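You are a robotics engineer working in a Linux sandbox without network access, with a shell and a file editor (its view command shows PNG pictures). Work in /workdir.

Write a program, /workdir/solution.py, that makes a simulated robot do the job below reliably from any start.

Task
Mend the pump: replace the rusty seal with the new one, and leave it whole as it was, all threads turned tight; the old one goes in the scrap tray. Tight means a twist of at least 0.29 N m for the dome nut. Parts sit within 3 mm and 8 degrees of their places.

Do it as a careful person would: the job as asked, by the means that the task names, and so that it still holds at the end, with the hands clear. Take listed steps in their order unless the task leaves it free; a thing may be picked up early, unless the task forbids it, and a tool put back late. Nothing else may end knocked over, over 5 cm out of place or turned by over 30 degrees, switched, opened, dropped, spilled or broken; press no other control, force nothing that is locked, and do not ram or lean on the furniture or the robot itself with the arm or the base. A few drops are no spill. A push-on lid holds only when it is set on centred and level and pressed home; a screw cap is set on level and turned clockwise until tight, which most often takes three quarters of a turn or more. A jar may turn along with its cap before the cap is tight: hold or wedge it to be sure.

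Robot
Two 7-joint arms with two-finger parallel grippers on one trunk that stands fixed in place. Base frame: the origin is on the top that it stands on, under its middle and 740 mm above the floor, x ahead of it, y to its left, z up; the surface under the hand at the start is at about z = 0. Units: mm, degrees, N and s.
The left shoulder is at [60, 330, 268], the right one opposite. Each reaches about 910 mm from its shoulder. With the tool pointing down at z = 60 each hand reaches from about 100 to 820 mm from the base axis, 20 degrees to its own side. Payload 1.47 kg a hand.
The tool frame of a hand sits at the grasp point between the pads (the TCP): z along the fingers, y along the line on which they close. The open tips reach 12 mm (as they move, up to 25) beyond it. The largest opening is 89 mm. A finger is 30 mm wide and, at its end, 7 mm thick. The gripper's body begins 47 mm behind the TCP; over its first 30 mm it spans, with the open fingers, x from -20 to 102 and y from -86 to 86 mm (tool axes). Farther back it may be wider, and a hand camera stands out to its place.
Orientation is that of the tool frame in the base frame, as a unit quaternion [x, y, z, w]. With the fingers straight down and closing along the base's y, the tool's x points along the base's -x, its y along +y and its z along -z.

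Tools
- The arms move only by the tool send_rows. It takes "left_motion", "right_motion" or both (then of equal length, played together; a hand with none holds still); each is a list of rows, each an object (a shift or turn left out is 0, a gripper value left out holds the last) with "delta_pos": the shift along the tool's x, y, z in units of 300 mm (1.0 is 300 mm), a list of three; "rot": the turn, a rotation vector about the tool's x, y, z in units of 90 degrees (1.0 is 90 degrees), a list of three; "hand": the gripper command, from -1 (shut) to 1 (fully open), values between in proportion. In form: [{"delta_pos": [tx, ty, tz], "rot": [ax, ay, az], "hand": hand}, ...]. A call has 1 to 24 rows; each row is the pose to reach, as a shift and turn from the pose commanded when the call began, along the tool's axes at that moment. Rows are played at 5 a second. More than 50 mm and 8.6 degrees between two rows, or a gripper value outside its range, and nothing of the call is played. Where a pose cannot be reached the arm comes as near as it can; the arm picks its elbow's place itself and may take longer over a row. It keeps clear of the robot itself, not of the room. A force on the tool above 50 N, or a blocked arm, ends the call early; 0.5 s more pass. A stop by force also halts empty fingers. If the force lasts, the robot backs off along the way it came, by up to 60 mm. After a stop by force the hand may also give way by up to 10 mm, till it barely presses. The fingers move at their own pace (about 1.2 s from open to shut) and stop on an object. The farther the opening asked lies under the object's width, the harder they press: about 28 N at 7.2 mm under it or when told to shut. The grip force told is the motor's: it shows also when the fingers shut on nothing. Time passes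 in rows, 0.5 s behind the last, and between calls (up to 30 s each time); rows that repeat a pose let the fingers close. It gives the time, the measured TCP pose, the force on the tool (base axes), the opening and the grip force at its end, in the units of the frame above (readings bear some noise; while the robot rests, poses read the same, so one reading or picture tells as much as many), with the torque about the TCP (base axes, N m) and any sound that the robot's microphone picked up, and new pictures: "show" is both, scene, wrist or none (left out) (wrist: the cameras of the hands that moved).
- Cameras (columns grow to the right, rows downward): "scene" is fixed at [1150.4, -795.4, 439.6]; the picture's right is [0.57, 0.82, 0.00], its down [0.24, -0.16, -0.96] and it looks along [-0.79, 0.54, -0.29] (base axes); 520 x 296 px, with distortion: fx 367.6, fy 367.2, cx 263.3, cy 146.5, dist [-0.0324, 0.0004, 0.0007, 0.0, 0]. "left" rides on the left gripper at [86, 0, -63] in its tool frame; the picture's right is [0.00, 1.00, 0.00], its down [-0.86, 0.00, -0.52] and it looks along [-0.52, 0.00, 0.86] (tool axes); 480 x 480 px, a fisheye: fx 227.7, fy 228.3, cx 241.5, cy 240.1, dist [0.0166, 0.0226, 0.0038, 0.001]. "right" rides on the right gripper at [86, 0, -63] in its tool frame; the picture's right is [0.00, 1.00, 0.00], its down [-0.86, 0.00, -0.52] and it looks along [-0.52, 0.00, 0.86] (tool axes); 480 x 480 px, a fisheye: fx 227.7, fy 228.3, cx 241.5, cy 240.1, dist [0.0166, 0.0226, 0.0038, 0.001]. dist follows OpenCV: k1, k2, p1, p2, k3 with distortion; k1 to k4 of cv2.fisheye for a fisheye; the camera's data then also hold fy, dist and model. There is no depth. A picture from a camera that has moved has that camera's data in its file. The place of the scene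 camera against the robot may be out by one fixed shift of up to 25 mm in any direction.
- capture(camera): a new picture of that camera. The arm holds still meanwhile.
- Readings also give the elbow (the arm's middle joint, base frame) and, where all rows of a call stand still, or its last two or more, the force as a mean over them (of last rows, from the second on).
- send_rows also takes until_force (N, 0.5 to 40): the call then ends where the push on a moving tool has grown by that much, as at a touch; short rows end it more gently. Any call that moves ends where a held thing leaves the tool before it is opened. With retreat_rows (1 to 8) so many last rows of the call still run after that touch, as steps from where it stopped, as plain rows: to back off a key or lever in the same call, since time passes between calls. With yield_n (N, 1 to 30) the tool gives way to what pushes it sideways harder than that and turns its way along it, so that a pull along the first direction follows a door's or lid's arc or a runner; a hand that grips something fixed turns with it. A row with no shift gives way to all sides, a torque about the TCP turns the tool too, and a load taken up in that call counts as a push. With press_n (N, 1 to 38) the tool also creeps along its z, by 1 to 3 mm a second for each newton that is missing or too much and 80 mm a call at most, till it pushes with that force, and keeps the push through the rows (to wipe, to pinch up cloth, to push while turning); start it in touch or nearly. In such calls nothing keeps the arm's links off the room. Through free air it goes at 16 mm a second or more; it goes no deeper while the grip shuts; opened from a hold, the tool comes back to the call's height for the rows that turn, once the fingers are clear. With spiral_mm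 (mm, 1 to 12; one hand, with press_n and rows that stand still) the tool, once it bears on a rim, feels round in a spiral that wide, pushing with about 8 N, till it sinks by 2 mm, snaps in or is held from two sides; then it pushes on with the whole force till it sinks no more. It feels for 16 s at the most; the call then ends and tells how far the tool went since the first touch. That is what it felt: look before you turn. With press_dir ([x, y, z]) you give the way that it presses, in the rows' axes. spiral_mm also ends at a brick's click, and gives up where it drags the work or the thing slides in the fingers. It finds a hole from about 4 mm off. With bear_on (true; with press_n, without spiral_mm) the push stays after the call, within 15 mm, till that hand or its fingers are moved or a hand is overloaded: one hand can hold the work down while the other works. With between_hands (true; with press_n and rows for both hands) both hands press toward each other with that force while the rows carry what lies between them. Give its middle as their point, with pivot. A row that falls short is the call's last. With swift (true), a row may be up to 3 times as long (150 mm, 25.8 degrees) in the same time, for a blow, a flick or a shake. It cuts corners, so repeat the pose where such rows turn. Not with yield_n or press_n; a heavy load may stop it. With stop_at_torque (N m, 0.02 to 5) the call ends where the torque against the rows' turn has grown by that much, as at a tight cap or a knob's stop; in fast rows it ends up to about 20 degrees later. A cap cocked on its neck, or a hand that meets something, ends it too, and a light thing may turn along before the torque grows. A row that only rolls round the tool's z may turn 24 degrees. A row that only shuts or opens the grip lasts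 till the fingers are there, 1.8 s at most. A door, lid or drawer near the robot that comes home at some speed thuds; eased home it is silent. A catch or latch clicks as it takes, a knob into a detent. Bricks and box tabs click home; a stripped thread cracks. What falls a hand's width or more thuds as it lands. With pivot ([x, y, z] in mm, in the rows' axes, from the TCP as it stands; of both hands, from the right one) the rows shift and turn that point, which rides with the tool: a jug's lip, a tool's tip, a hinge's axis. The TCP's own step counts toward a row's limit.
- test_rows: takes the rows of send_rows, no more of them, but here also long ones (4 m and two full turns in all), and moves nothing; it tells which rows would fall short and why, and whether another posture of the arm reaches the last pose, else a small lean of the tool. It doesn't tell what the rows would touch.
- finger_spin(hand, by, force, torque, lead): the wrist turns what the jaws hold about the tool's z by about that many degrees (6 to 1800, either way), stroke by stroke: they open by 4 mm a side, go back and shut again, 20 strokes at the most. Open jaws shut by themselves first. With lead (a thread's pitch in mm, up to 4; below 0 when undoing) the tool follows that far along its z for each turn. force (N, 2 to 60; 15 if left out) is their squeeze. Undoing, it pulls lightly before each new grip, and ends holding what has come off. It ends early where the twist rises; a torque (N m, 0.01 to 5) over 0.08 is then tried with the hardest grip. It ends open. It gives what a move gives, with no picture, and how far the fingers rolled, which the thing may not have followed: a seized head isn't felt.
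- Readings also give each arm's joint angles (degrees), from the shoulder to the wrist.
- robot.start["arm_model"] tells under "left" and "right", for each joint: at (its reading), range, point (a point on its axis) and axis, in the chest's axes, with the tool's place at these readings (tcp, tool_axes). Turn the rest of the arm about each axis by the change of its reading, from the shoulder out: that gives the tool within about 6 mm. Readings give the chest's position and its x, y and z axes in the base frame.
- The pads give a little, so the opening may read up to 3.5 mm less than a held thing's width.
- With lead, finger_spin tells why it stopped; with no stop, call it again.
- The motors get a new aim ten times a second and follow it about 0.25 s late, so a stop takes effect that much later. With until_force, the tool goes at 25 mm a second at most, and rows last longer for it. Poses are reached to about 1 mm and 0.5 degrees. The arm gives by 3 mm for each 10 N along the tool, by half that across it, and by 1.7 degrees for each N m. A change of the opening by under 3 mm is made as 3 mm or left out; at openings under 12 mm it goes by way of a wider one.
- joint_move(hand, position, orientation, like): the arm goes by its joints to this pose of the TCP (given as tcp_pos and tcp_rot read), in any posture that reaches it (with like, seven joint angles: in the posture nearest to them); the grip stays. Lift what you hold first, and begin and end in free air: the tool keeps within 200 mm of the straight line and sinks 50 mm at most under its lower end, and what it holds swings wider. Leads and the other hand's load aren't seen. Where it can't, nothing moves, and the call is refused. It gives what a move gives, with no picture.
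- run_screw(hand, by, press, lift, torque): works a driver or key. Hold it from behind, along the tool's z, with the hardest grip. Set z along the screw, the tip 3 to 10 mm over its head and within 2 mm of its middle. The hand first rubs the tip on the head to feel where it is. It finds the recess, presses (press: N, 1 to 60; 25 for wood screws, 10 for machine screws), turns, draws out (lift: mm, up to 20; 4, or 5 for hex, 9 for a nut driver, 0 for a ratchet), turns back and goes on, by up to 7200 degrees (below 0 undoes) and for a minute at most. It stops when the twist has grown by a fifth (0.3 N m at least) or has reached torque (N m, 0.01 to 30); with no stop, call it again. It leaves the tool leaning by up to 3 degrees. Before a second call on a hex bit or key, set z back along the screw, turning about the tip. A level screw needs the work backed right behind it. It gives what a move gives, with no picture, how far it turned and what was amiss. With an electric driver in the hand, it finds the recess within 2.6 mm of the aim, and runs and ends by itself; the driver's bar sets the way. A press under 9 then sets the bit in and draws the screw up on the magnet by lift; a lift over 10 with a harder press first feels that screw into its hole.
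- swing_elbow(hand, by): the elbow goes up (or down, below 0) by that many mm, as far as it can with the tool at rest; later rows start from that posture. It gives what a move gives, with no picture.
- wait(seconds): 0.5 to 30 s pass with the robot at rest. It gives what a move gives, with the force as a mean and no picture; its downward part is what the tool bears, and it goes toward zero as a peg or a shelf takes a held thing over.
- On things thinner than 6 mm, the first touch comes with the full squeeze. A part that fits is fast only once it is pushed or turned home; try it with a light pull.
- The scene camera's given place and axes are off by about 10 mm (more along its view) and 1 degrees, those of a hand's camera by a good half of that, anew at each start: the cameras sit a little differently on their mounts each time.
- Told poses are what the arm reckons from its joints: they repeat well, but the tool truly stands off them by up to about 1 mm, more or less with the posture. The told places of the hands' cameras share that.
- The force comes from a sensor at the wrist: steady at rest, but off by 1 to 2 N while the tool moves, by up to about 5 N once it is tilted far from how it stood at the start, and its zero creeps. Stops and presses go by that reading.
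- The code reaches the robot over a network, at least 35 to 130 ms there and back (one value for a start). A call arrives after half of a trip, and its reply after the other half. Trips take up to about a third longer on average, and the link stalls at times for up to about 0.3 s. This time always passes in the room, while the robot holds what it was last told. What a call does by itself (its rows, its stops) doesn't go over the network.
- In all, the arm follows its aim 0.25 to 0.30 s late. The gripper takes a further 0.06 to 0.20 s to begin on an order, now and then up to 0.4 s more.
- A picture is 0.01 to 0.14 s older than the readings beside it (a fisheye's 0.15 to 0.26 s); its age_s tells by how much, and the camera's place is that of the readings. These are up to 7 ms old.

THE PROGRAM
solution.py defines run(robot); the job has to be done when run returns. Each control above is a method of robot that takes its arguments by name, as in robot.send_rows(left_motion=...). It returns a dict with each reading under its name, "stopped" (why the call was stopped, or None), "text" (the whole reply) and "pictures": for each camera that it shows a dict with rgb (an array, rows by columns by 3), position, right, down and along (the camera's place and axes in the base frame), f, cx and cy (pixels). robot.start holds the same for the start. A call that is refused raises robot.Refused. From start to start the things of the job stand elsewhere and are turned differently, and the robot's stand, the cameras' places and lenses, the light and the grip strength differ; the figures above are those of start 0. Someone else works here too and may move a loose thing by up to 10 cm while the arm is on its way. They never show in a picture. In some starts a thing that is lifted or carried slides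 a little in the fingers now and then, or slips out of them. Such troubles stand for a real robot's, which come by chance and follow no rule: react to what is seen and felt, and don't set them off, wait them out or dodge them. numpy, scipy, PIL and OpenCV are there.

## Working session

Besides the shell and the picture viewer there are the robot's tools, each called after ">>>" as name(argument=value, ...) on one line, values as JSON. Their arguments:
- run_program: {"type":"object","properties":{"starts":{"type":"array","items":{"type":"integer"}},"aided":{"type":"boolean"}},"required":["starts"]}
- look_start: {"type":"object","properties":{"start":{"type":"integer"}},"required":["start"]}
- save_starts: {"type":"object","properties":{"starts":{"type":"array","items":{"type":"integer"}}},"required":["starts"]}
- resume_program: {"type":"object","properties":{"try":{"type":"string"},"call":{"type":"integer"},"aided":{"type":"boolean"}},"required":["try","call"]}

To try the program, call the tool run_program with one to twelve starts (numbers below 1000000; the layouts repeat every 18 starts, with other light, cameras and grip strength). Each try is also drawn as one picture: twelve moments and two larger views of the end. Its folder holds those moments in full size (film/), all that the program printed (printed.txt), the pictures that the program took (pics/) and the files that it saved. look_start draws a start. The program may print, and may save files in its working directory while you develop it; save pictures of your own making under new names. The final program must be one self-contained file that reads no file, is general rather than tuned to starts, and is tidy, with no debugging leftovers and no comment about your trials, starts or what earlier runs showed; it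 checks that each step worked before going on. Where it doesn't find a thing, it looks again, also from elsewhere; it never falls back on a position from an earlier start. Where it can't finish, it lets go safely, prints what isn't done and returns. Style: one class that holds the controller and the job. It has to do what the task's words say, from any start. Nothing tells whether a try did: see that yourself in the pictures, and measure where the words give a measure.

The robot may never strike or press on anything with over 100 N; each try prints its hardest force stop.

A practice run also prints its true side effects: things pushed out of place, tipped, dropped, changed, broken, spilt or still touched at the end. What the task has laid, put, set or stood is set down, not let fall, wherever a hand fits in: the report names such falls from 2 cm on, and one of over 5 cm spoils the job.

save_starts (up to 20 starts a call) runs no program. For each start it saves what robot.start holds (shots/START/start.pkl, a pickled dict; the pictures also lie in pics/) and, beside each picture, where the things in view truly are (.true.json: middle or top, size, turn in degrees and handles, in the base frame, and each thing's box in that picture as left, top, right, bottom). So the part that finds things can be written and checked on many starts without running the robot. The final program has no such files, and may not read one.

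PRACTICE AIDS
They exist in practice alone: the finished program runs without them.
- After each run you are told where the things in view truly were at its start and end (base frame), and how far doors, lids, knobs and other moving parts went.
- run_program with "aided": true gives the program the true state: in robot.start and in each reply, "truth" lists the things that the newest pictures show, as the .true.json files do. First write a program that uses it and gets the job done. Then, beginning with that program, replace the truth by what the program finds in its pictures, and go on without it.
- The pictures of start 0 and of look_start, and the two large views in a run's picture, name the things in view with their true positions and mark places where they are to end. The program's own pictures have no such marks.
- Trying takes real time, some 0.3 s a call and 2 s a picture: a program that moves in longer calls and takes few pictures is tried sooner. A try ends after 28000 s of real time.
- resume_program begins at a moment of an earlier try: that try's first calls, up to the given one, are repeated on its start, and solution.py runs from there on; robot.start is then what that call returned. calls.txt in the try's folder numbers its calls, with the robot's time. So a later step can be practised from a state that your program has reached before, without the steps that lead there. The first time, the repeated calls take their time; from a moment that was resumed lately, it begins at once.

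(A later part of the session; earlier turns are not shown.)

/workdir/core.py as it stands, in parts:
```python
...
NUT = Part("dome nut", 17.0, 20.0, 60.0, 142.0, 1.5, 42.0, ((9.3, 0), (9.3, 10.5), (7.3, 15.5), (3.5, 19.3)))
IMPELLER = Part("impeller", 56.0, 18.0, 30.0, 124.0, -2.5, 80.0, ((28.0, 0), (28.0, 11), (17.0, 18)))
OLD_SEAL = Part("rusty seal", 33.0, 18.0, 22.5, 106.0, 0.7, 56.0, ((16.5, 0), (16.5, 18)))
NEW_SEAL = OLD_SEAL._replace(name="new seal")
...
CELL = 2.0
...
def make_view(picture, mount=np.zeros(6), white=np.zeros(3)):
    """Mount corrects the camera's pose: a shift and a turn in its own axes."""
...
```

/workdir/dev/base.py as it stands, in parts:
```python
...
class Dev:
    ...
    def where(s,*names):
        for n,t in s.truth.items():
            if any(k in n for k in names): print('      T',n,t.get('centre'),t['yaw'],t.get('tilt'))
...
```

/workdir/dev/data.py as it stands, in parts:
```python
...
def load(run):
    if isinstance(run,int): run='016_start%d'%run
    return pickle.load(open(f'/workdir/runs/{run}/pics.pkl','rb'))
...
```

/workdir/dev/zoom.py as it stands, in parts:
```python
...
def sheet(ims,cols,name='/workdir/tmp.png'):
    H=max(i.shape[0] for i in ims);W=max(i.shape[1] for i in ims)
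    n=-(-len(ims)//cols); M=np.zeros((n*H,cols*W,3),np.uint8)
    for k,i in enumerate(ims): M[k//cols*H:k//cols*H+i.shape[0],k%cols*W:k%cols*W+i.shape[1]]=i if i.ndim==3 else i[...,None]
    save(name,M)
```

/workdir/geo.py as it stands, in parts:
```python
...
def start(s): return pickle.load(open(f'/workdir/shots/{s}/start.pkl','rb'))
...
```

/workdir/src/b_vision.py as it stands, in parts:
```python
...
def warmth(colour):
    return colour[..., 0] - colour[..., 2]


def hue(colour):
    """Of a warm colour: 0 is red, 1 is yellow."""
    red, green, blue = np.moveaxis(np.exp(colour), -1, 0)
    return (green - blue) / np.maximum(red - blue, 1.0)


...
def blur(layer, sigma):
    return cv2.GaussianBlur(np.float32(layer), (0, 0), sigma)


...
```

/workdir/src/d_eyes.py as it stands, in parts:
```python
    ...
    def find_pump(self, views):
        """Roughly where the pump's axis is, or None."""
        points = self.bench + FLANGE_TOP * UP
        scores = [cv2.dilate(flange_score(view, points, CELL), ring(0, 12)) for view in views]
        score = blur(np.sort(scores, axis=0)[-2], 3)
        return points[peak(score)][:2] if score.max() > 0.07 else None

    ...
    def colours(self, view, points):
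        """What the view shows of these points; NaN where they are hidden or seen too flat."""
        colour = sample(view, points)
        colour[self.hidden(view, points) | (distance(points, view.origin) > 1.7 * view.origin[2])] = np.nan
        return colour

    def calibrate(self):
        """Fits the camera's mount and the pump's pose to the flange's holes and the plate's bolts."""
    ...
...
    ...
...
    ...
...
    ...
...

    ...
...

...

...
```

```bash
        def typical(inner, outer, z):
            points = grid(at(self.axis, z), outer, CELL)
            within = ring(inner, outer) > 0
            return median_seen(np.vstack([self.colours(view, points)[within] for view in views]))

        white = typical(34, 42, 100)
        white -= white.mean()
        red, green, blue = np.exp(typical(110, 160, 0) - white)
        return white + [0, np.log(green / (blue + WOOD_HUE * (red - blue))), 0]

    def get_bearings(self):
        """Finds the pump, calibrates the right camera on it and maps the bench."""
        self.axis = self.find_pump([make_view(self.robot.start["pictures"][hand]) for hand in SHOULDER])
        self.use("right")
        if self.axis is None or self.pump_yaw is not None:
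            self.axis = self.pump_yaw = None
            self.axis = self.find_pump(self.look_over_bench() + [self.look_from(WORKSPACE[:2], self.yaw)])
        if self.axis is None:
            raise Setback("the pump is not in sight")
        views = self.calibrate() + self.look_over_bench()
        self.map_bench(views)
        seal = self.spot(NEW_SEAL, views)
        if seal is not None:
            self.lies_at[NEW_SEAL] = seal[:2]
        self.first_survey = views

    def map_bench(self, views):
        """Sorts the bench into bare wood, the spares board, the tray, the leaflet and other clutter."""
        layers = np.array([self.colours(view, self.bench + 6 * UP) for view in views])
        blue = np.array([cv2.dilate(np.uint8(warmth(layer) < -0.45), ring(0, 6)) > 0 for layer in layers])
        seal = blue.any(0) & (blue | np.isnan(layers[..., 0])).all(0)
        layers[blue] = np.nan
        colour = median_seen(layers)
        warm, tint, light = warmth(colour), hue(colour) - WOOD_HUE, colour[..., 1]
        light = light - np.median(light[warm > 0.35])
        steady = blur(np.where(np.isnan(warm), 0, np.clip(tint, -0.1, 0.1)), 1.5)
        wood = (warm > 0.3) & (np.fmin.reduce(warmth(layers)) > 0.17) & (light > -0.6) & (abs(steady) < 0.04)
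        wood = ~without_slivers(~(wood | seal), 2)
        board = without_slivers(((warm > 0.2) & (steady > 0.04)) | seal, 28)
        white = cv2.morphologyEx(np.uint8(without_slivers((warm < 0.18) & (light > -0.3), 10)),
                                 cv2.MORPH_CLOSE, ring(0, 40))
        pump = self.pump_height(self.bench)
        relief = np.select([pump > 0, board, wood], [pump, BOARD_TOP, 0.0], CLUTTER_TOP)
        relief = np.maximum(relief, np.minimum(2 * depth_inside(white * (pump == 0)), 270))
        for post, radius in ((np.zeros(2), 50), (SHOULDER["left"], 85), (SHOULDER["right"], 85)):
            relief[distance(self.bench, post) < radius] = 300
        self.tray = self.find_tray(views)
        relief[depth_inside((warm > 0.5) & (tint < -0.3)) > 14] = TRAY_FLOOR
        self.relief = np.float32(relief)

    def find_tray(self, views):
        """The middle of the red tray and the heading of its sides, or None."""
        colour = median_seen([self.colours(view, self.bench + TRAY_RIM * UP) for view in views])
        red = without_slivers((warmth(colour) > 0.4) & (hue(colour) < 0.25), 4)
        red = cv2.morphologyEx(np.uint8(red), cv2.MORPH_CLOSE, ring(0, 20))
        _, labels, sizes, _ = cv2.connectedComponentsWithStats(red)
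        areas = sizes[1:, cv2.CC_STAT_AREA] * CELL ** 2
        if not len(areas) or areas.max() < 6000:
            return None
        middle, _, angle = cv2.minAreaRect(np.float32(self.bench[labels == 1 + areas.argmax()][:, :2]))
        return np.array(middle), angle

    def spot(self, part, views, near=None, before=None):
        """The middle of the best blob of the part's colour and size, or None.

        With before, views from the same poses, only what has changed since then counts."""
        radius = part.outline[0][0]
        area = self.bench if near is None else grid(at(near, 0), 170, CELL)
        best, found = 0.22, None
        for level in (0, PLATE_TOP, FLANGE_TOP + 3) if before else (0, PLATE_TOP):
            points = area + (level + part.height / 2) * UP
            total, count = 0.0, 0.0
            for view, earlier in zip(views, before or views):
                colour = self.colours(view, points)
                like = likeness(part, colour)
                if before:
                    like = like * changed(colour, self.colours(earlier, points))
                share = mean_over(np.isfinite(like), ring(0, 0.9 * radius))
                like = np.nan_to_num(like)
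                inside = mean_over(like, ring(0, 0.9 * radius)) / np.maximum(share, 0.5)
                beside = cv2.dilate(blur(like, 2), ring(radius + 16, radius + 19))
                total, count = total + (share > 0.5) * (inside - beside), count + (share > 0.5)
            ground = self.pump_height(points)
            possible = ground > 90 if level > 90 else (ground < 90) & (self.height_at(points) < 100)
            score = blur(np.where(possible, total / (count + 0.7), 0), 1)
            if score.max() > best:
                best, found = score.max(), points[peak(score)]
        return found

    def fit_pose(self, part, views, centre):
        """Fits the part's silhouettes, standing and lying; returns its middle and its own up."""
        points = grid(centre, part.width / 2 + 25, 0.5)
        gains = []
        for view in views:
            like = likeness(part, self.colours(view, points))
            ground = median_seen(like[distance(points, centre) > part.width / 2 + 15])
            gains.append(np.nan_to_num(like - (0.8 + min(0.4, np.nan_to_num(ground))) / 2))

        def misfit(shift, up):
            return -sum(np.sum(gain * shadow(part, centre + shift, up, view.origin, points))
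                        for view, gain in zip(views, gains))

        fits = []
        for up in (UP, *(at(direction(angle), 0) for angle in range(0, 360, 15))):
            fit = minimize(misfit, np.zeros(3), args=(up,), method="Nelder-Mead",
                           options={"initial_simplex": np.r_[np.zeros((1, 3)), 3 * np.eye(3)], "xatol": 0.3, "fatol": 3})
            fits.append((fit.fun, centre + fit.x, up))
        return min(fits, key=lambda fit: fit[0])[1:]

    def close_up(self, part, xy):
        """Looks at a place from two sides, with the arm that suits it."""
        self.use("right" if distance(xy, SHOULDER["right"]) > 315 else "left")
        if self.hand not in self.camera:
            self.calibrate()
        yaw, _ = self.best_grasp(part, at(xy, self.height_at(xy) + part.height / 2), spread=100)
        return [self.look_from(xy, yaw + turn) for turn in (-45, 45)]

    def locate(self, part):
        """The part's middle, and its own up where that is to be seen (else None)."""
        xy = self.lies_at.get(part)
        for _ in range(2 if xy is not None else 0):
            views = self.close_up(part, xy)
            centre = self.spot(part, views, near=xy)
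            if centre is None:
                break
            xy, aimed = centre[:2], distance(centre, xy) < 30
            if aimed:
                self.lies_at[part] = xy
                return self.fit_pose(part, views, centre)
        self.use("right")
        views = self.look_round_pump() + self.look_over_bench()
        rough = self.spot(part, views, before=self.first_survey)
        rough = self.spot(part, views) if rough is None else rough
        if rough is None:
            raise Setback(f"the {part.name} is not in sight")
        self.lies_at[part] = rough[:2]
        views = self.close_up(part, rough[:2])
        centre = self.spot(part, views, near=rough[:2])
        if centre is None or distance(centre, rough) > 15:
            return rough, None
        return self.fit_pose(part, views, centre)

    # ---------------------------------------------------------------- planning

    def height_at(self, points, layer=None):
        layer = self.relief if layer is None else layer
        cells = np.clip(np.rint((points[..., :2] - self.bench[0, 0, :2]) / CELL).astype(int), 0, len(layer) - 1)
        return layer[cells[..., 0], cells[..., 1]]

    def surroundings(self, part):
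        """The relief with the other loose parts on it."""
        relief = self.relief.copy()
        for other, xy in self.lies_at.items():
            if other is not part:
                relief[(distance(self.bench, xy) < other.width / 2 + 8) & (relief < CLUTTER_TOP)] = CLUTTER_TOP
        return relief

    def room(self, part):
        """For each place: how much more room there is than the hand needs to turn about the part."""
        relief = self.surroundings(part)
        level = depth_inside(relief == 0) + depth_inside(relief == BOARD_TOP)
        return np.minimum(level - part.opening / 2 - 12, depth_inside(relief < 60) - 135)

    def free_spot(self, part):
        reach = distance(self.bench, SHOULDER[self.hand])
        handy = (reach < 740) & (distance(self.bench, SHOULDER["right"]) > 330) & (self.relief == 0)
        score = np.minimum(self.room(part), 35) - 0.03 * distance(self.bench, self.axis)
        return self.bench[peak(np.where(handy, score, -np.inf))][:2]

    def best_grasp(self, part, centre, yaws=None, leans=(0.0, -8.0, -15.0, -25.0), spread=150):
        """The yaw and lean that keep the hand clearest of its surroundings."""
        relief = blur(cv2.dilate(self.surroundings(part), ring(0, 4)), 2)
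        shape = hand_shape(part)
        if yaws is None:
            yaws = self.middle_yaw(centre) + np.arange(-spread, spread + 1, 10)

        def cost(pose):
            yaw, lean = pose
            tip = at(centre, centre[2] - part.height / 2 + 2 + FINGER_HALF * abs(np.sin(np.radians(lean))))
            points = tip + shape @ tool_axes(yaw, lean).T
            overlap = np.maximum(self.height_at(points, relief) - points[:, 2], 0).sum()
            tried = sum(distance(xy, centre) < 15 and abs(wrap(yaw - failed, 180)) < 25 for xy, failed in self.misses)
            return overlap + 60 * tried + 0.5 * abs(lean) + 0.02 * abs(yaw - self.easy_yaw(centre))

        return min(((yaw, lean) for yaw in yaws for lean in leans), key=cost)

E
cat > src/e_job.py <<'E'
    # ---------------------------------------------------------------- loose parts

    def grip(self, part, squarely=True):
        width = self.jaws(0)
        if not (part.width - 3 if squarely else 13) < width < part.width + (3.7 if squarely else 6):
            self.jaws(part.opening)
            raise Setback(f"the jaws shut to {width:.0f} mm, not on the {part.name}")
        self.holding = part

    def reach_for(self, part, centre, yaw, lean=0.0, squarely=True):
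        """Lowers the open fingers beside a loose part and shuts them just above what it stands on."""
        along = tool_axes(yaw, lean)[:, 2]
        corner = FINGER_HALF * abs(np.sin(np.radians(lean)))
        bottom = centre[2] - part.height / 2
        goal = centre + along * ((bottom + corner + 1 - centre[2]) / along[2] - tip_reach(part.width))
        growth = -along[2] * (tip_reach(part.width) - tip_reach(part.opening))
        above = goal + 12 * UP
        entry = above + along * max(self.safe_height(centre) - above[2], 40) / along[2]
        self.misses.append((centre[:2], yaw))
        if not self.travel(entry[:2], yaw, entry[2], part.opening):
            raise Setback(f"the arm does not reach the {part.name}")
        self.jaws(part.opening)
        if lean:
            self.move(entry, lean=lean)
        if self.move(above, speed=40, until_force=8):
            self.move(above, speed=20, until_force=5)
        self.touch(max(goal[2] - growth - 16, goal[2] - growth - bottom - 4))
        level = self.pos[2] + growth + 0.9
        if level - goal[2] > part.outline[1][1] - 4:
            raise Setback(f"the fingers came down on something at the {part.name}")
        self.home_in(at(goal, level))
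        self.grip(part, squarely)
        self.upright_lean = lean
        self.misses.pop()

    def set_down(self, xy, yaw, floor=0.0):
        """Stands what is held at xy, feeling for the floor, and lets go of it."""
        part, lean = self.holding, self.upright_lean
        tip = at(xy, floor + FINGER_HALF * abs(np.sin(np.radians(lean))))
        goal = tip - tool_axes(yaw, lean)[:, 2] * tip_reach(self.width)
        self.travel(goal[:2], yaw)
        if lean:
            self.move(lean=lean)
        self.move(goal + 28 * UP, speed=60)
        if not self.touch(goal[2] - 8):
            raise Setback(f"found nothing to set the {part.name} on")
        self.shift(0.7 * UP)
        self.jaws(max(self.width + 14, part.width + 8))
        self.lies_at[part] = xy
        self.shift(35 * UP, speed=60)

    def park(self):
        part = self.holding
        xy = self.free_spot(part)
        self.set_down(xy, self.best_grasp(part, at(xy, part.height / 2), leans=[self.upright_lean], spread=100)[0])

    def pick_up(self, part, centre, up):
        """Takes a part however it lies; one that lies free on its side, so that it is set down upright."""
        lying = up is not None and up[2] < 0.5
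        if not lying or self.height_at(centre, self.room(part)) < 0:
            self.reach_for(part, centre, *self.best_grasp(part, centre), squarely=False)
            return
        middle = self.middle_yaw(centre)
        turn = wrap(heading(up) + 180 - middle, 360 if part is NUT else 180)
        if abs(turn) > 140:
            self.reach_for(part, centre, middle + wrap(turn + 180), squarely=False)
            self.set_down(centre[:2], middle + 120)
            raise Setback(f"the {part.name} lay the wrong way round")
        self.reach_for(part, centre + up * (FINGER_HALF - part.height / 2), middle + turn, squarely=False)
        self.upright_lean = RIGHTING_LEAN

    def stand_ready(self, part):
        """Sees to it that the part stands upright where the right hand has room; returns its middle."""
        for _ in range(5):
            centre, up = self.locate(part)
            if up is not None and up[2] > 0.5 and self.hand == "right" and self.height_at(centre, self.room(part)) > 0:
                return at(centre, self.height_at(centre) + part.height / 2)
            self.pick_up(part, centre, up)
            self.park()
        raise Setback(f"could not stand the {part.name} in a clear place")

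    def take(self, part):
        """Ends with the part in the right hand, centred by grips from several sides."""
        centre = self.stand_ready(part)
        yaw = self.easy_yaw(centre)
        first, *others = (60, -60, 0) if part is NUT else (45, -45)
        self.reach_for(part, centre, yaw + first)
        grasp = self.pos
        for turn in others:
            self.jaws(part.width + 12)
            self.move(yaw=yaw + turn, turn=15)
            self.home_in(grasp)
            self.grip(part)

    # ---------------------------------------------------------------- at the shaft

    def over_pump(self, opening=None, yaw=None):
        self.use("right")
        if not self.travel(self.axis, self.easy_yaw(self.axis) if yaw is None else yaw, opening=opening):
            raise Setback("the arm does not reach the pump")

    def feel_height(self, part, press=0.0):
        """How far the part's top stands above its right height; far below 0 if it is not there.

        It is felt with a fingertip on each side of the stud, the nut with the fingers shut."""
        gap = 0.0 if part is NUT else 17.0
        self.over_pump(gap)
        self.jaws(gap)
        self.home_in(at(self.axis, 195))
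        right = part.seat + part.height + tip_reach(gap)
        if self.touch(right - 7) and press:
            self.push(press)
        proud = self.pos[2] - right
        self.relax()
        self.move(at(self.axis, 200), speed=60)
        return proud

    def close_on_shaft(self, part, proud=0.0):
        """Grips a part on the shaft by two of its flats."""
        self.over_pump(part.opening, self.easy_yaw(self.axis, self.pump_yaw + 90, part.facet))
        self.jaws(part.opening)
        level = part.seat + proud + part.bite + tip_reach(part.width)
        self.home_in(at(self.axis, 195))
        if self.touch(level, force=6):
            raise Setback(f"the fingers met something above the {part.name}")
        self.home_in(at(self.axis, level))
        self.grip(part)
        self.upright_lean = 0.0
        self.relax()
        self.find_flats(part)

    def regrip(self, part, yaw):
        level = self.pos[2]
        self.jaws(part.width + 11)
        self.move(at(self.axis, level), yaw)
        self.grip(part)
        self.relax()

    def find_flats(self, part):
        """Turns the grip till the jaws lie on two flats, going by their opening."""
        way, corners = 1, part.width / np.cos(np.radians(part.facet / 2))
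        for _ in range(5):
            width = self.width
            if width < part.width + 0.45:
                return
            off = part.facet / 2 - np.degrees(np.arccos(min((width + 0.1) / corners, 1.0)))
            self.regrip(part, self.yaw + way * off)
            if self.width > width - 0.2:
                way = -way

    def feel_axis(self):
        """Each grip on the nut draws the hand onto a line through the shaft; they cross on its axis."""
        yaw, lines, offsets = self.yaw, [], []
        for turn in (60, -60, 0):
            self.regrip(NUT, yaw + turn)
            lines.append(direction(yaw + turn + 90))
            offsets.append(lines[-1] @ self.pos[:2])
        self.axis = np.linalg.lstsq(lines, offsets, rcond=None)[0]

    def wring(self, way):
        """Turns the gripped nut a little (way 1: undoing); returns the twists that it met."""
        twists = []
        for _ in range(8):
            self.give(yaw=self.yaw + 2 * way)
            twists.append(-way * self.twist)
        return twists

    def spin(self, by, **options):
        self.now = self.robot.finger_spin(hand=self.hand, by=by, force=30, lead=np.sign(by) * PITCH, **options)
        self.resync()
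        self.holding = NUT if abs(self.width - NUT.width) < 3 else None
        if not self.now["stopped"]:
            self.home_in(at(self.axis, self.pos[2]))
            return False
        return True

    def unscrew(self, proud):
        self.close_on_shaft(NUT, proud)
        self.feel_axis()
        for _ in range(5):
            if self.wring(1)[-1] < 0.17 and self.width < NUT.width + 0.8:
                break
            self.regrip(NUT, self.yaw - 16)
            self.find_flats(NUT)
        else:
            raise Setback("the dome nut will not come loose")
        if not any(self.spin(-720) for _ in range(5)) or "come off" not in self.now["text"] or not self.holding:
            raise Setback("the dome nut did not come off in the fingers")

    def draw_off(self, part, proud):
        """Pulls a pressed-on part straight up off the shaft."""
        self.close_on_shaft(part, proud)
        clear = self.pos[2] + KEY_TOP - part.seat - proud + 3
        for _ in range(70):
            pull = -self.reading("force")[2]
            if self.pos[2] > clear and pull < 5:
                break
            if pull > 41:
                raise Setback(f"the {part.name} sits too fast")
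            self.give(1.5 if pull < 30 else 1.0)
        self.move(at(self.pos, 200), speed=30)

    def thread_on(self, part, yaw=None):
        """Lowers a held ring over the stud, feeling round for it if it lands on top."""
        self.over_pump(yaw=yaw)
        hang = tip_reach(part.width) + 0.9
        for offset in [(0, 0), *(r * direction(a) for r in (1.3, 2.6) for a in (0, 180, 60, 240, 120, 300))]:
            self.home_in(at(self.axis + offset, STUD_TOP + hang + 9))
            self.touch(KEY_TOP + hang - 4)
            if self.pos[2] - hang < STUD_TOP - 3:
                return hang
        raise Setback(f"the {part.name} does not go over the stud")

    def seek_key(self, last_yaw):
        """Turns the impeller under a light push till its flats take hold of the shaft's."""
        while self.yaw < last_yaw:
            self.give(np.clip(0.35 * (self.reading("force")[2] - 5.5), -1.5, 1.5), self.yaw + 2.5)
            if self.twist < -0.25:
                self.give(yaw=self.yaw - 3.5 + 1.7 * self.twist)
                return
        raise Setback("the impeller did not find its key")

    def start_thread(self):
        """Sets the held nut on the stud and turns it till a light pull shows that it has caught."""
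        self.over_pump(yaw=self.easy_yaw(self.axis) + 90)
        self.home_in(at(self.axis, 190))
        self.touch(168)
        self.give(-1.0)
        for _ in range(6):
            self.move(yaw=self.yaw - 30, turn=15)
            self.give(np.clip(0.35 * (self.reading("force")[2] - 4), -1.5, 1.5))
        self.relax()
        pull = max(-self.give(1.0)[2] for _ in range(3))
        self.relax()
        if pull < 3:
            raise Setback("the nut did not catch the thread")

    def release_on_shaft(self):
        part = self.holding
        self.relax()
        self.jaws(part.opening)
        self.lies_at.pop(part, None)
        self.move(at(self.axis, 200), speed=60)

    # ---------------------------------------------------------------- the job

    def take_off(self, part):
        """Ends with the part off the shaft, and the rusty seal in the tray."""
        proud = self.feel_height(part)
        if proud > -4:
            if part is NUT:
                self.unscrew(proud)
            else:
                self.draw_off(part, proud)
        elif part is OLD_SEAL:
            self.stand_ready(part)
            self.take(part)
        else:
            self.stand_ready(part)
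            return
        if part is OLD_SEAL:
            self.scrap()
        else:
            self.park()
        if self.feel_height(part) > -4:
            raise Setback(f"the {part.name} is still on the shaft")

    def look_at_tray(self):
        """Returns two views of the tray, which is sought over the whole bench if it has gone."""
        for _ in range(2):
            if self.tray is not None:
                xy, yaw = self.tray[0], self.easy_yaw(self.tray[0])
                views = [self.look_from(xy + 30 * direction(yaw + turn), yaw + turn, 170) for turn in (-30, 30)]
                self.tray = self.find_tray(views)
                if self.tray is not None:
                    return views
            self.tray = self.find_tray(self.look_over_bench())
        raise Setback("the scrap tray is not in sight")

    def scrap(self):
        self.look_at_tray()
        xy, sides = self.tray
        self.set_down(xy, self.easy_yaw(xy, sides, 90), TRAY_FLOOR)
        views = self.look_at_tray()
        seal = self.spot(OLD_SEAL, views, near=xy)
        if seal is None or distance(seal, self.tray[0]) > 40:
            raise Setback("the rusty seal is not in the tray")

    def press_on(self, part):
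        """Fits the new seal or the impeller; what the grip cannot push home, the fingertips do."""
        if self.feel_height(part) < -4:
            self.take(part)
            first = self.easy_yaw(self.axis) - (90 if part is IMPELLER else 0)
            hang = self.thread_on(part, first)
            if part is IMPELLER:
                self.seek_key(first + 200)
            self.push(28, lowest=part.seat + hang + 0.3)
            self.release_on_shaft()
        for press in (25, 28, 30):
            proud = self.feel_height(part, press)
            if abs(proud) < 1.1:
                return
        if proud > 0:
            self.draw_off(part, proud)
        raise Setback(f"the {part.name} stood {proud:.1f} mm off its seat")

    def screw_on(self, part):
        proud = self.feel_height(part)
        if proud < -4:
            self.take(part)
            self.start_thread()
        else:
            self.close_on_shaft(part, proud)
        if not any(self.spin(720, torque=0.4) for _ in range(5)):
            raise Setback("the nut did not come to a stop")
        self.jaws(part.opening)
        proud = self.feel_height(part)
        if proud > 1.5:
            self.unscrew(proud)
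        if abs(proud) > 1.5:
            raise Setback(f"the nut stood {proud:.1f} mm off its seat")
        self.close_on_shaft(part)
        twist = max(self.wring(-1))
        self.release_on_shaft()
        if twist < TIGHT:
            raise Setback(f"the nut holds only {twist:.2f} N m")

    def let_go(self):
        """Frees the hand after a setback: what is loose is parked, what is fast stays where it is."""
        self.resync()
        if self.holding:
            if distance(self.pos, self.axis) < 10 and self.pos[2] < 195:
                self.relax()
                if self.move(at(self.pos, 200), speed=10, until_force=6):
                    self.release_on_shaft()
            if self.holding:
                self.park()
        elif self.width > 5 and self.reading("gripper_force") > 15:
            self.jaws(self.width + 12)
        self.travel(self.pos[:2])

    def persist(self, step, *parts):
        """Tries a step several times; True once it has worked."""
        for attempt in range(8):
            try:
                if attempt:
                    self.let_go()
                step(*parts)
                return True
            except (Setback, self.robot.Refused) as trouble:
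                print(f"Setback: {trouble}")
        return False

    def run(self):
        steps = [("find the pump", self.get_bearings),
                 ("take off the dome nut", self.take_off, NUT),
                 ("take off the impeller", self.take_off, IMPELLER),
                 ("scrap the rusty seal", self.take_off, OLD_SEAL),
                 ("fit the new seal", self.press_on, NEW_SEAL),
                 ("fit the impeller", self.press_on, IMPELLER),
                 ("screw the dome nut tight", self.screw_on, NUT)]
        while steps and self.persist(*steps[0][1:]):
            steps.pop(0)
        if not self.persist(self.let_go):
            self.jaws(WIDE_OPEN)
        self.persist(self.rest)
        print("Not done: " + ", ".join(step[0] for step in steps) if steps else "The pump is mended.")


def run(robot):
    PumpRepair(robot).run()
E
sed -i 's/^FINGER_HALF = 15.0/FINGER_HALF = 15.0\nRIGHTING_LEAN = 64.0/' src/a_head.py
cat > build.sh <<'E'
#!/bin/bash
# build.sh [dev files...]
cd /workdir; cat src/a_head.py src/b_vision.py src/c_motion.py src/d_eyes.py src/e_job.py > core.py; cat core.py "$@" > solution.py; python3 -m py_compile solution.py
E
chmod +x build.sh; ./build.sh
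cat > dev/t1.py <<'E'
import time,sys
from core import *
from dev.data import load,T,RUNS
from dev.zoom import sheet
import geo
np.set_printoptions(precision=1,suppress=True,linewidth=200)
class Fake:
    def __init__(s,st): s.start=st
for k in range(18):
    st=geo.start(k); a=PumpRepair(Fake(st)); V=[make_view(st['pictures'][h]) for h in SHOULDER]
    P=a.bench+FLANGE_TOP*UP; S=[cv2.dilate(flange_score(v,P,CELL),ring(0,12)) for v in V]; s=blur(np.min(S,0),3)
    tr=np.array(geo.truth(k)['coolant pump']['centre'][:2]); f=a.find_pump(V)
    print(k,None if f is None else f-tr,'%.2f %.2f'%(s.max(),s[distance(P,tr)>60].max()),['%.2f'%x[distance(P,tr)<10].max() for x in S])
E
python3 -m dev.t1
```

```text
0 [ 1. -5.] 0.17 0.05 ['0.26', '0.18']
1 [-3. -7.] 0.21 0.05 ['0.30', '0.22']
2 [ -1. -13.] 0.18 0.05 ['0.30', '0.19']
3 [-5. -9.] 0.16 0.06 ['0.27', '0.16']
4 [ -2. -15.] 0.21 0.07 ['0.22', '0.26']
5 [-5. -7.] 0.13 0.04 ['0.27', '0.15']
6 [-5. -7.] 0.14 0.05 ['0.26', '0.15']
7 [-1. -5.] 0.16 0.05 ['0.25', '0.17']
8 [-5.  3.] 0.13 0.04 ['0.28', '0.13']
9 [-5. -3.] 0.22 0.05 ['0.28', '0.24']
10 [7. 5.] 0.21 0.05 ['0.29', '0.22']
11 [ 5. -7.] 0.18 0.04 ['0.30', '0.19']
12 [-3.  5.] 0.22 0.07 ['0.28', '0.27']
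13 [-6.  4.] 0.17 0.04 ['0.32', '0.18']
14 [-3. -5.] 0.21 0.05 ['0.28', '0.22']
15 [ 1. -7.] 0.15 0.03 ['0.30', '0.17']
16 [ 3. -5.] 0.20 0.05 ['0.27', '0.21']
17 [3. 7.] 0.10 0.03 ['0.27', '0.11']
```

```bash
cd /workdir && sed -i 's/score.max() > 0.07 else None/score.max() > 0.08 else None/' src/d_eyes.py && ./build.sh && cat > dev/t2.py <<'E'
import time,sys,warnings
from core import *
from dev.data import load,T,RUNS
from dev.zoom import sheet
import geo
np.set_printoptions(precision=1,suppress=True,linewidth=200)
class Fake:
    def __init__(s,st): s.start=st
class Off(PumpRepair):
    def use(s,h): s.hand=h
    def V(s,ps): return [make_view(p['pictures'][s.hand],*s.camera.get(s.hand,())) for p in ps]
    def look_round_pump(s): return s.V([p for p in s.P if p['tag']=='calib' and s.hand in p['pictures']])
    def look_over_bench(s): return s.V([p for p in s.P if p['tag']=='over ref'])
def setup(r):
    P=load(r); st=dict(geo.start(r)); st['pictures']=P[0]['pictures']; a=Off(Fake(st)); a.P=P; a.get_bearings()
    if any('left' in p['pictures'] for p in P[1:]): a.hand='left'; a.calibrate(); a.hand='right'
    return a
def show(a):
    im=cv2.applyColorMap(np.uint8(np.clip(a.relief**.5*20,0,255)),cv2.COLORMAP_TURBO)[...,::-1].copy()
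    px=lambda xy:tuple(np.int32((xy[:2]-a.bench[0,0,:2])/CELL)[::-1].tolist())
    for p in (NUT,IMPELLER):
        a.lies_at[p]=a.free_spot(p); cv2.circle(im,px(a.lies_at[p]),int(p.width/4),(255,255,255),1)
    cv2.circle(im,px(a.free_spot(NEW_SEAL)),8,(255,0,255),1)
    if NEW_SEAL in a.lies_at: cv2.circle(im,px(a.lies_at[NEW_SEAL]),8,(0,255,0),1)
    cv2.circle(im,px(a.tray[0]),3,(255,0,0),-1)
    return im
if __name__=='__main__':
  ims=[]
  for r in RUNS:
    t0=time.time(); a=setup(r); t=T(a.P[1])
    print(r,'%.1fs'%(time.time()-t0),'axis',a.axis-t['coolant pump']['centre'][:2],'yaw %.1f'%a.pump_yaw,'seal',a.lies_at.get(NEW_SEAL,np.zeros(2))-t['new seal']['centre'][:2],'tray',a.tray[0]-t['scrap tray']['centre'][:2],'%.0f'%a.tray[1],a.camera['right'][0],np.round(a.camera['right'][1]*100))
    ims.append(show(a))
    C=[p for p in a.P if p['tag'].startswith('close')]
    for p,q in zip(C[::2],C[1::2]):
        name=p['tag'][6:]; part={x.name:x for x in(NUT,IMPELLER,NEW_SEAL,OLD_SEAL)}[name]; a.hand=list(p['pictures'])[0]; V=a.V([p,q]); tt=T(q).get(name); tr=np.array(tt['centre'])
        if tr[2]>60: continue
        t0=time.time(); c=a.spot(part,V,near=tr[:2]+[20,10])
        if c is None: print('   ',name,'NONE',tr); continue
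        f,up=a.fit_pose(part,V,c); print('   ',a.hand[0],name,tr,tt['tilt'],'spot',c-tr,'fit',f-tr,up,'%.1fs'%(time.time()-t0),'room %.0f'%a.height_at(f,a.room(part)),a.best_grasp(part,f))
  sheet(ims,4)
E
python3 -m dev.t2 2>&1 | sed 's/np.float64//g'
```

```text
Traceback (most recent call last):
  File "/workdir/dev/t2.py", line 39, in <module>
    f,up=a.fit_pose(part,V,c); print('   ',a.hand[0],name,tr,tt['tilt'],'spot',c-tr,'fit',f-tr,up,'%.1fs'%(time.time()-t0),'room %.0f'%a.height_at(f,a.room(part)),a.best_grasp(part,f))
         ~~~~~~~~~~^^^^^^^^^^
  File "/workdir/core.py", line 619, in fit_pose
    ground = median_seen(like[distance(points, centre) > part.width / 2 + 15])
  File "/workdir/core.py", line 174, in median_seen
    return np.ma.median(np.ma.masked_invalid(layers), axis=0).filled(np.nan)
           ^^^^^^^^^^^^^^^^^^^^^^^^^^^^^^^^^^^^^^^^^^^^^^^^^^^^^^^^^
AttributeError: 'numpy.float32' object has no attribute 'filled'. Did you mean: 'fill'?
0 2.1s axis [0.8 0.2] yaw 45.0 seal [0. 3.] tray [-3.5  5.5] 45 [ 2.1 -5.5  1.3  0.2 -0.3 -0.2] [ 3.  1. -4.]
1 2.0s axis [ 0.2 -1.1] yaw 45.1 seal [-1.  1.] tray [-3.  6.] 45 [-0.6  4.5 -9.4  0.1 -0.1 -0. ] [-1. -0.  1.]
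```

View /workdir/tmp.png

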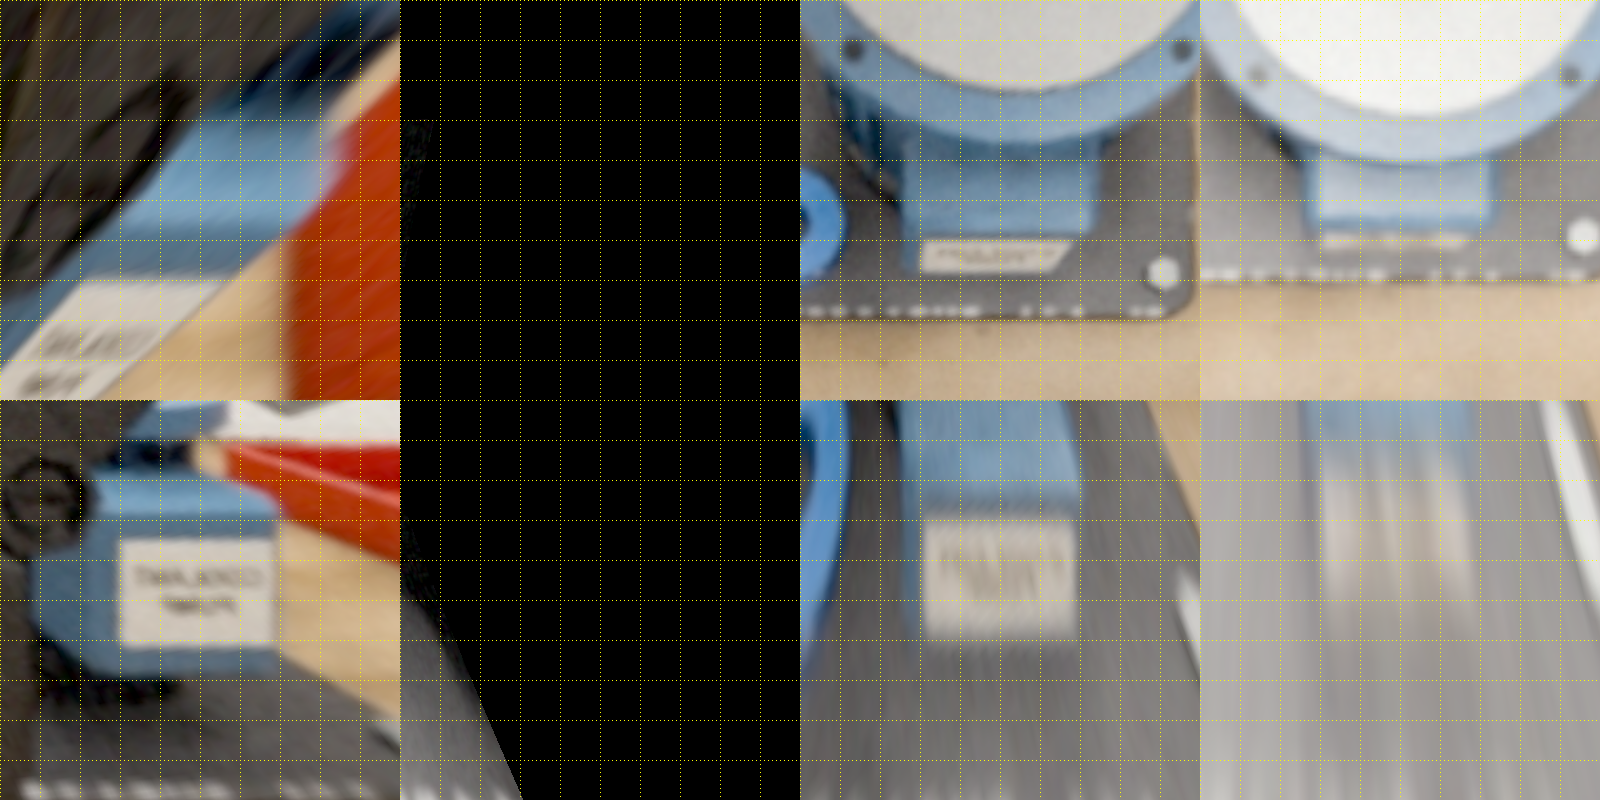

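```bash
cd /workdir && sed -i 's/return np.ma.median(np.ma.masked_invalid(layers), axis=0).filled(np.nan)/return np.ma.filled(np.ma.median(np.ma.masked_invalid(layers), axis=0), np.nan)/' src/b_vision.py && ./build.sh && python3 -m dev.t2 2>&1 | sed 's/np.float64//g; s/\([0-9]\.[0-9]\)[0-9]\{5,\}/\1/g'
```

```text
0 2.0s axis [0.8 0.2] yaw 45.0 seal [0. 3.] tray [-3.5  5.5] 45 [ 2.1 -5.5  1.3  0.2 -0.3 -0.2] [ 3.  1. -4.]
1 1.9s axis [ 0.2 -1.1] yaw 45.1 seal [-1.  1.] tray [-3.  6.] 45 [-0.6  4.5 -9.4  0.1 -0.1 -0. ] [-1. -0.  1.]
    r new seal [319.   9.   9.] 0 spot [-2.  0.  0.] fit [ 0.1 -0.3  1. ] [0. 0. 1.] 0.3s room -22 ((262.5), 0.0)
    r new seal [312.  62.   9.] 0 spot [-2.  0.  0.] fit [-0.3 -0.3  0.6] [0. 0. 1.] 0.3s room -11 ((237.2), 0.0)
    r impeller [ 579. -325.    9.] 0 spot [-2.  0.  0.] fit [-0.5 -1.3  3.9] [0. 0. 1.] 0.4s room 13 ((130.4), 0.0)
3 2.0s axis [-0.2 -0.1] yaw 45.0 seal [-4.  6.] tray [-2.  4.] 45 [ 1.5  2.2 -4.5  0.1 -0.3 -0.2] [-1.  0.  1.]
    r new seal [366.  30.  21.] 0 spot [-4.  0. -2.] fit [ 0.2  0.1 -0.1] [0. 0. 1.] 0.3s room -30 ((289.6), -8.0)
    r new seal [ 626. -251.    9.] 0 spot [-2.  2.  0.] fit [-0.   0.5  0.3] [0. 0. 1.] 0.3s room -36 ((137.9), -15.0)
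5 2.1s axis [-0.8 -0.8] yaw 45.0 seal [-3.  1.] tray [-5.  6.] 45 [ 1.3 -1.4  0.6 -0.5  0.   0. ] [ 0.  1. -0.]
    l new seal [ 171. -171.    9.] 0 spot [-2.  2.  0.] fit [-1.4  0.6  1.2] [0. 0. 1.] 0.3s room -26 ((122.3), -15.0)
6 1.9s axis [ 0.3 -0. ] yaw 45.5 seal [-1.  2.] tray [-2.5  6.5] 45 [ 4.3  2.1 -4.  -0.5 -0.2 -0. ] [ 3. -1. -3.]
    r new seal [ 351. -122.    9.] 0 spot [0. 0. 0.] fit [0.4 0.3 0.4] [0. 0. 1.] 0.3s room -59 ((275.5), 0.0)
    r new seal [355.  -5.   9.] 0 spot [-2.  0.  0.] fit [-0.4  0.  -0.1] [0. 0. 1.] 0.3s room -33 ((307.8), -15.0)
    r impeller [ 579. -331.    9.] 0 spot [ 0. -2. 10.] fit [-0.   0.2  3.4] [0. 0. 1.] 0.5s room -11 ((129.9), 0.0)
    r impeller [ 641. -388.    9.] 0 spot [ 2. -2. 10.] fit [0.1 0.3 3.4] [0. 0. 1.] 0.4s room -35 ((114.3), 0.0)
    r dome nut [424. -66.  10.] 0 spot [-2.  2.  0.] fit [-1.6  1.5 -4.7] [0. 0. 1.] 0.3s room -17 ((166.2), -8.0)
7 1.9s axis [-0.3 -0.7] yaw 44.6 seal [ 4. -2.] tray [-4.5  2.5] 45 [-0.3  1.5 -1.5  0.4 -0.5 -0.3] [ 2.  0. -3.]
    r new seal [276. -90.  15.] 27 spot [ 2. -2.  4.] fit [ 1.3 -0.9  0.9] [0. 0. 1.] 0.2s room -36 ((137.7), -25.0)
    r new seal [373. -11.   9.] 0 spot [-2.  0.  0.] fit [ 0.2 -0.4  0.4] [0. 0. 1.] 0.3s room -40 ((245.4), -15.0)
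    r new seal [ 382. -170.   19.] 0 spot [ -6.   0. -10.] fit [ 1.  -1.5  4.2] [0. 0. 1.] 0.4s room -115 ((286.1), -25.0)
    r new seal [ 382. -170.   19.] 0 spot [ -8.   0. -10.] fit [ 1.3 -1.5  4.9] [0. 0. 1.] 0.4s room -115 ((286.1), -25.0)
10 2.1s axis [-0.4 -0.7] yaw 44.4 seal [-4.  3.] tray [-7.3  4.5] 46 [-2.2 -6.9  4.1 -0.1 -0.3 -0.2] [ 1.  1. -1.]
    l new seal [ 230. -191.    9.] 0 spot [0. 2. 0.] fit [-0.4  0.6  1.2] [0. 0. 1.] 0.3s room -27 ((158.0), -8.0)
    l new seal [ 230. -191.    9.] 0 spot [0. 2. 0.] fit [-0.1  0.9  1.5] [0. 0. 1.] 0.3s room -27 ((158.0), -8.0)
    l new seal [ 230. -191.    9.] 0 spot [0. 2. 0.] fit [-0.2  0.9  1.5] [0. 0. 1.] 0.3s room -27 ((158.0), -8.0)
12 2.1s axis [-0.4 -0.4] yaw 44.4 seal [2. 0.] tray [-7.2  5.2] 46 [-5.4 -1.6  4.8  0.1  0.2  0. ] [-3. -1.  3.]
    l new seal [ 252. -164.   15.] 26 spot [2. 0. 4.] fit [ 1.3 -1.1  1.2] [0. 0. 1.] 0.3s room -34 ((261.3), -25.0)
    r new seal [259.  15.   9.] 0 spot [-2.  0.  0.] fit [-0.5 -0.2  0.5] [0. 0. 1.] 0.3s room 3 ((170.0), 0.0)
```

View /workdir/tmp.png

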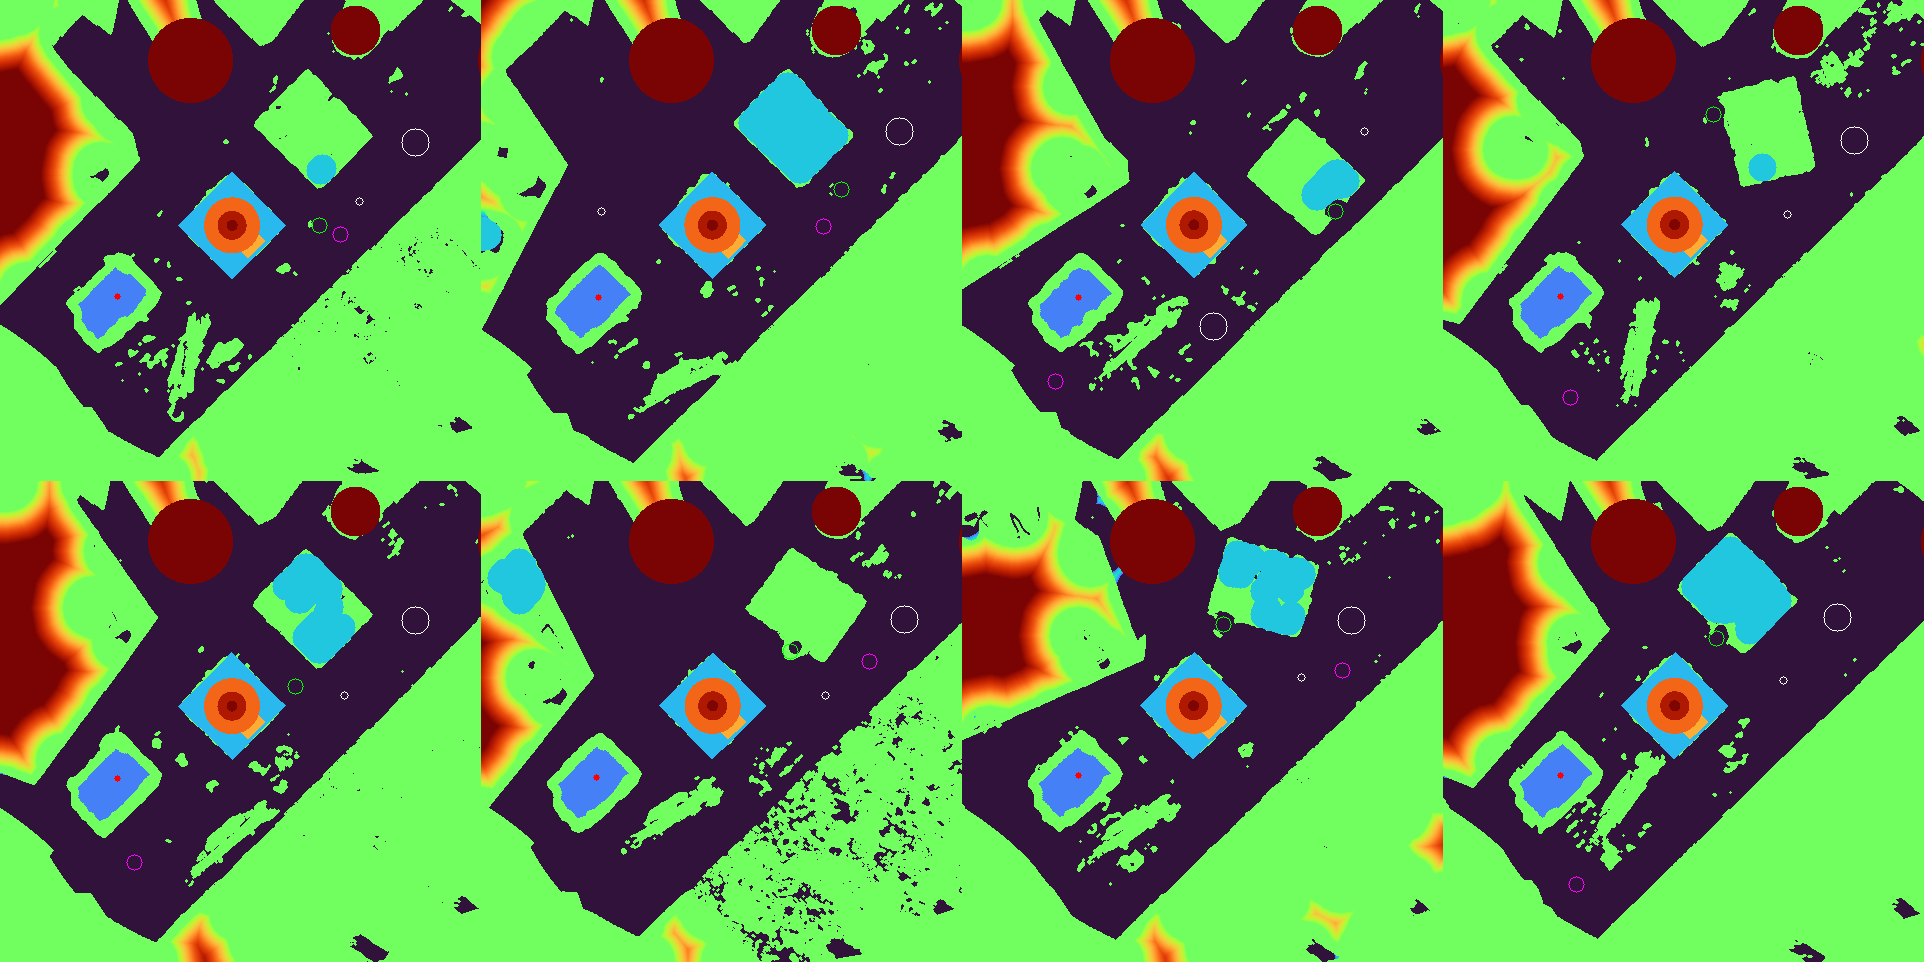

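```bash
cd /workdir && cat > dev/t3.py <<'E'
from dev.t2 import *
warnings.simplefilter('ignore')
f=lambda x,a,b:cv2.applyColorMap(np.clip(np.nan_to_num((x-a)/(b-a))*255,0,255).astype(np.uint8),cv2.COLORMAP_TURBO)[...,::-1]
ims=[]
for r in (3,5,7,12):
    a=setup(r); L=np.array([a.colours(v,a.bench) for v in a.first_survey]); ok=np.isfinite(L[...,0])
    warm=np.fmax.reduce(warmth(L)); col=np.log(np.nanmean(np.exp(L),0)); light=col[...,1]; light=light-np.median(light[warm>.4])
    g=np.nan_to_num(L[...,1]); hp=np.array([np.where(o,x-blur(x,5)/np.maximum(blur(o,5),1e-3),np.nan) for x,o in zip(g,ok)])
    dis=blur(np.nan_to_num(np.fmax.reduce(hp)-np.fmin.reduce(hp)),2)
    ims+=[f(warm,0,1),f(blur(np.nan_to_num(hue(col)-.54).clip(-.1,.1),1.5),-.1,.1),f(light,-1.2,.6),f(dis,0,.6)]
sheet([i[:440,20:460] for i in ims],4)
E
python3 -m dev.t3
```

```text
(no output)
```

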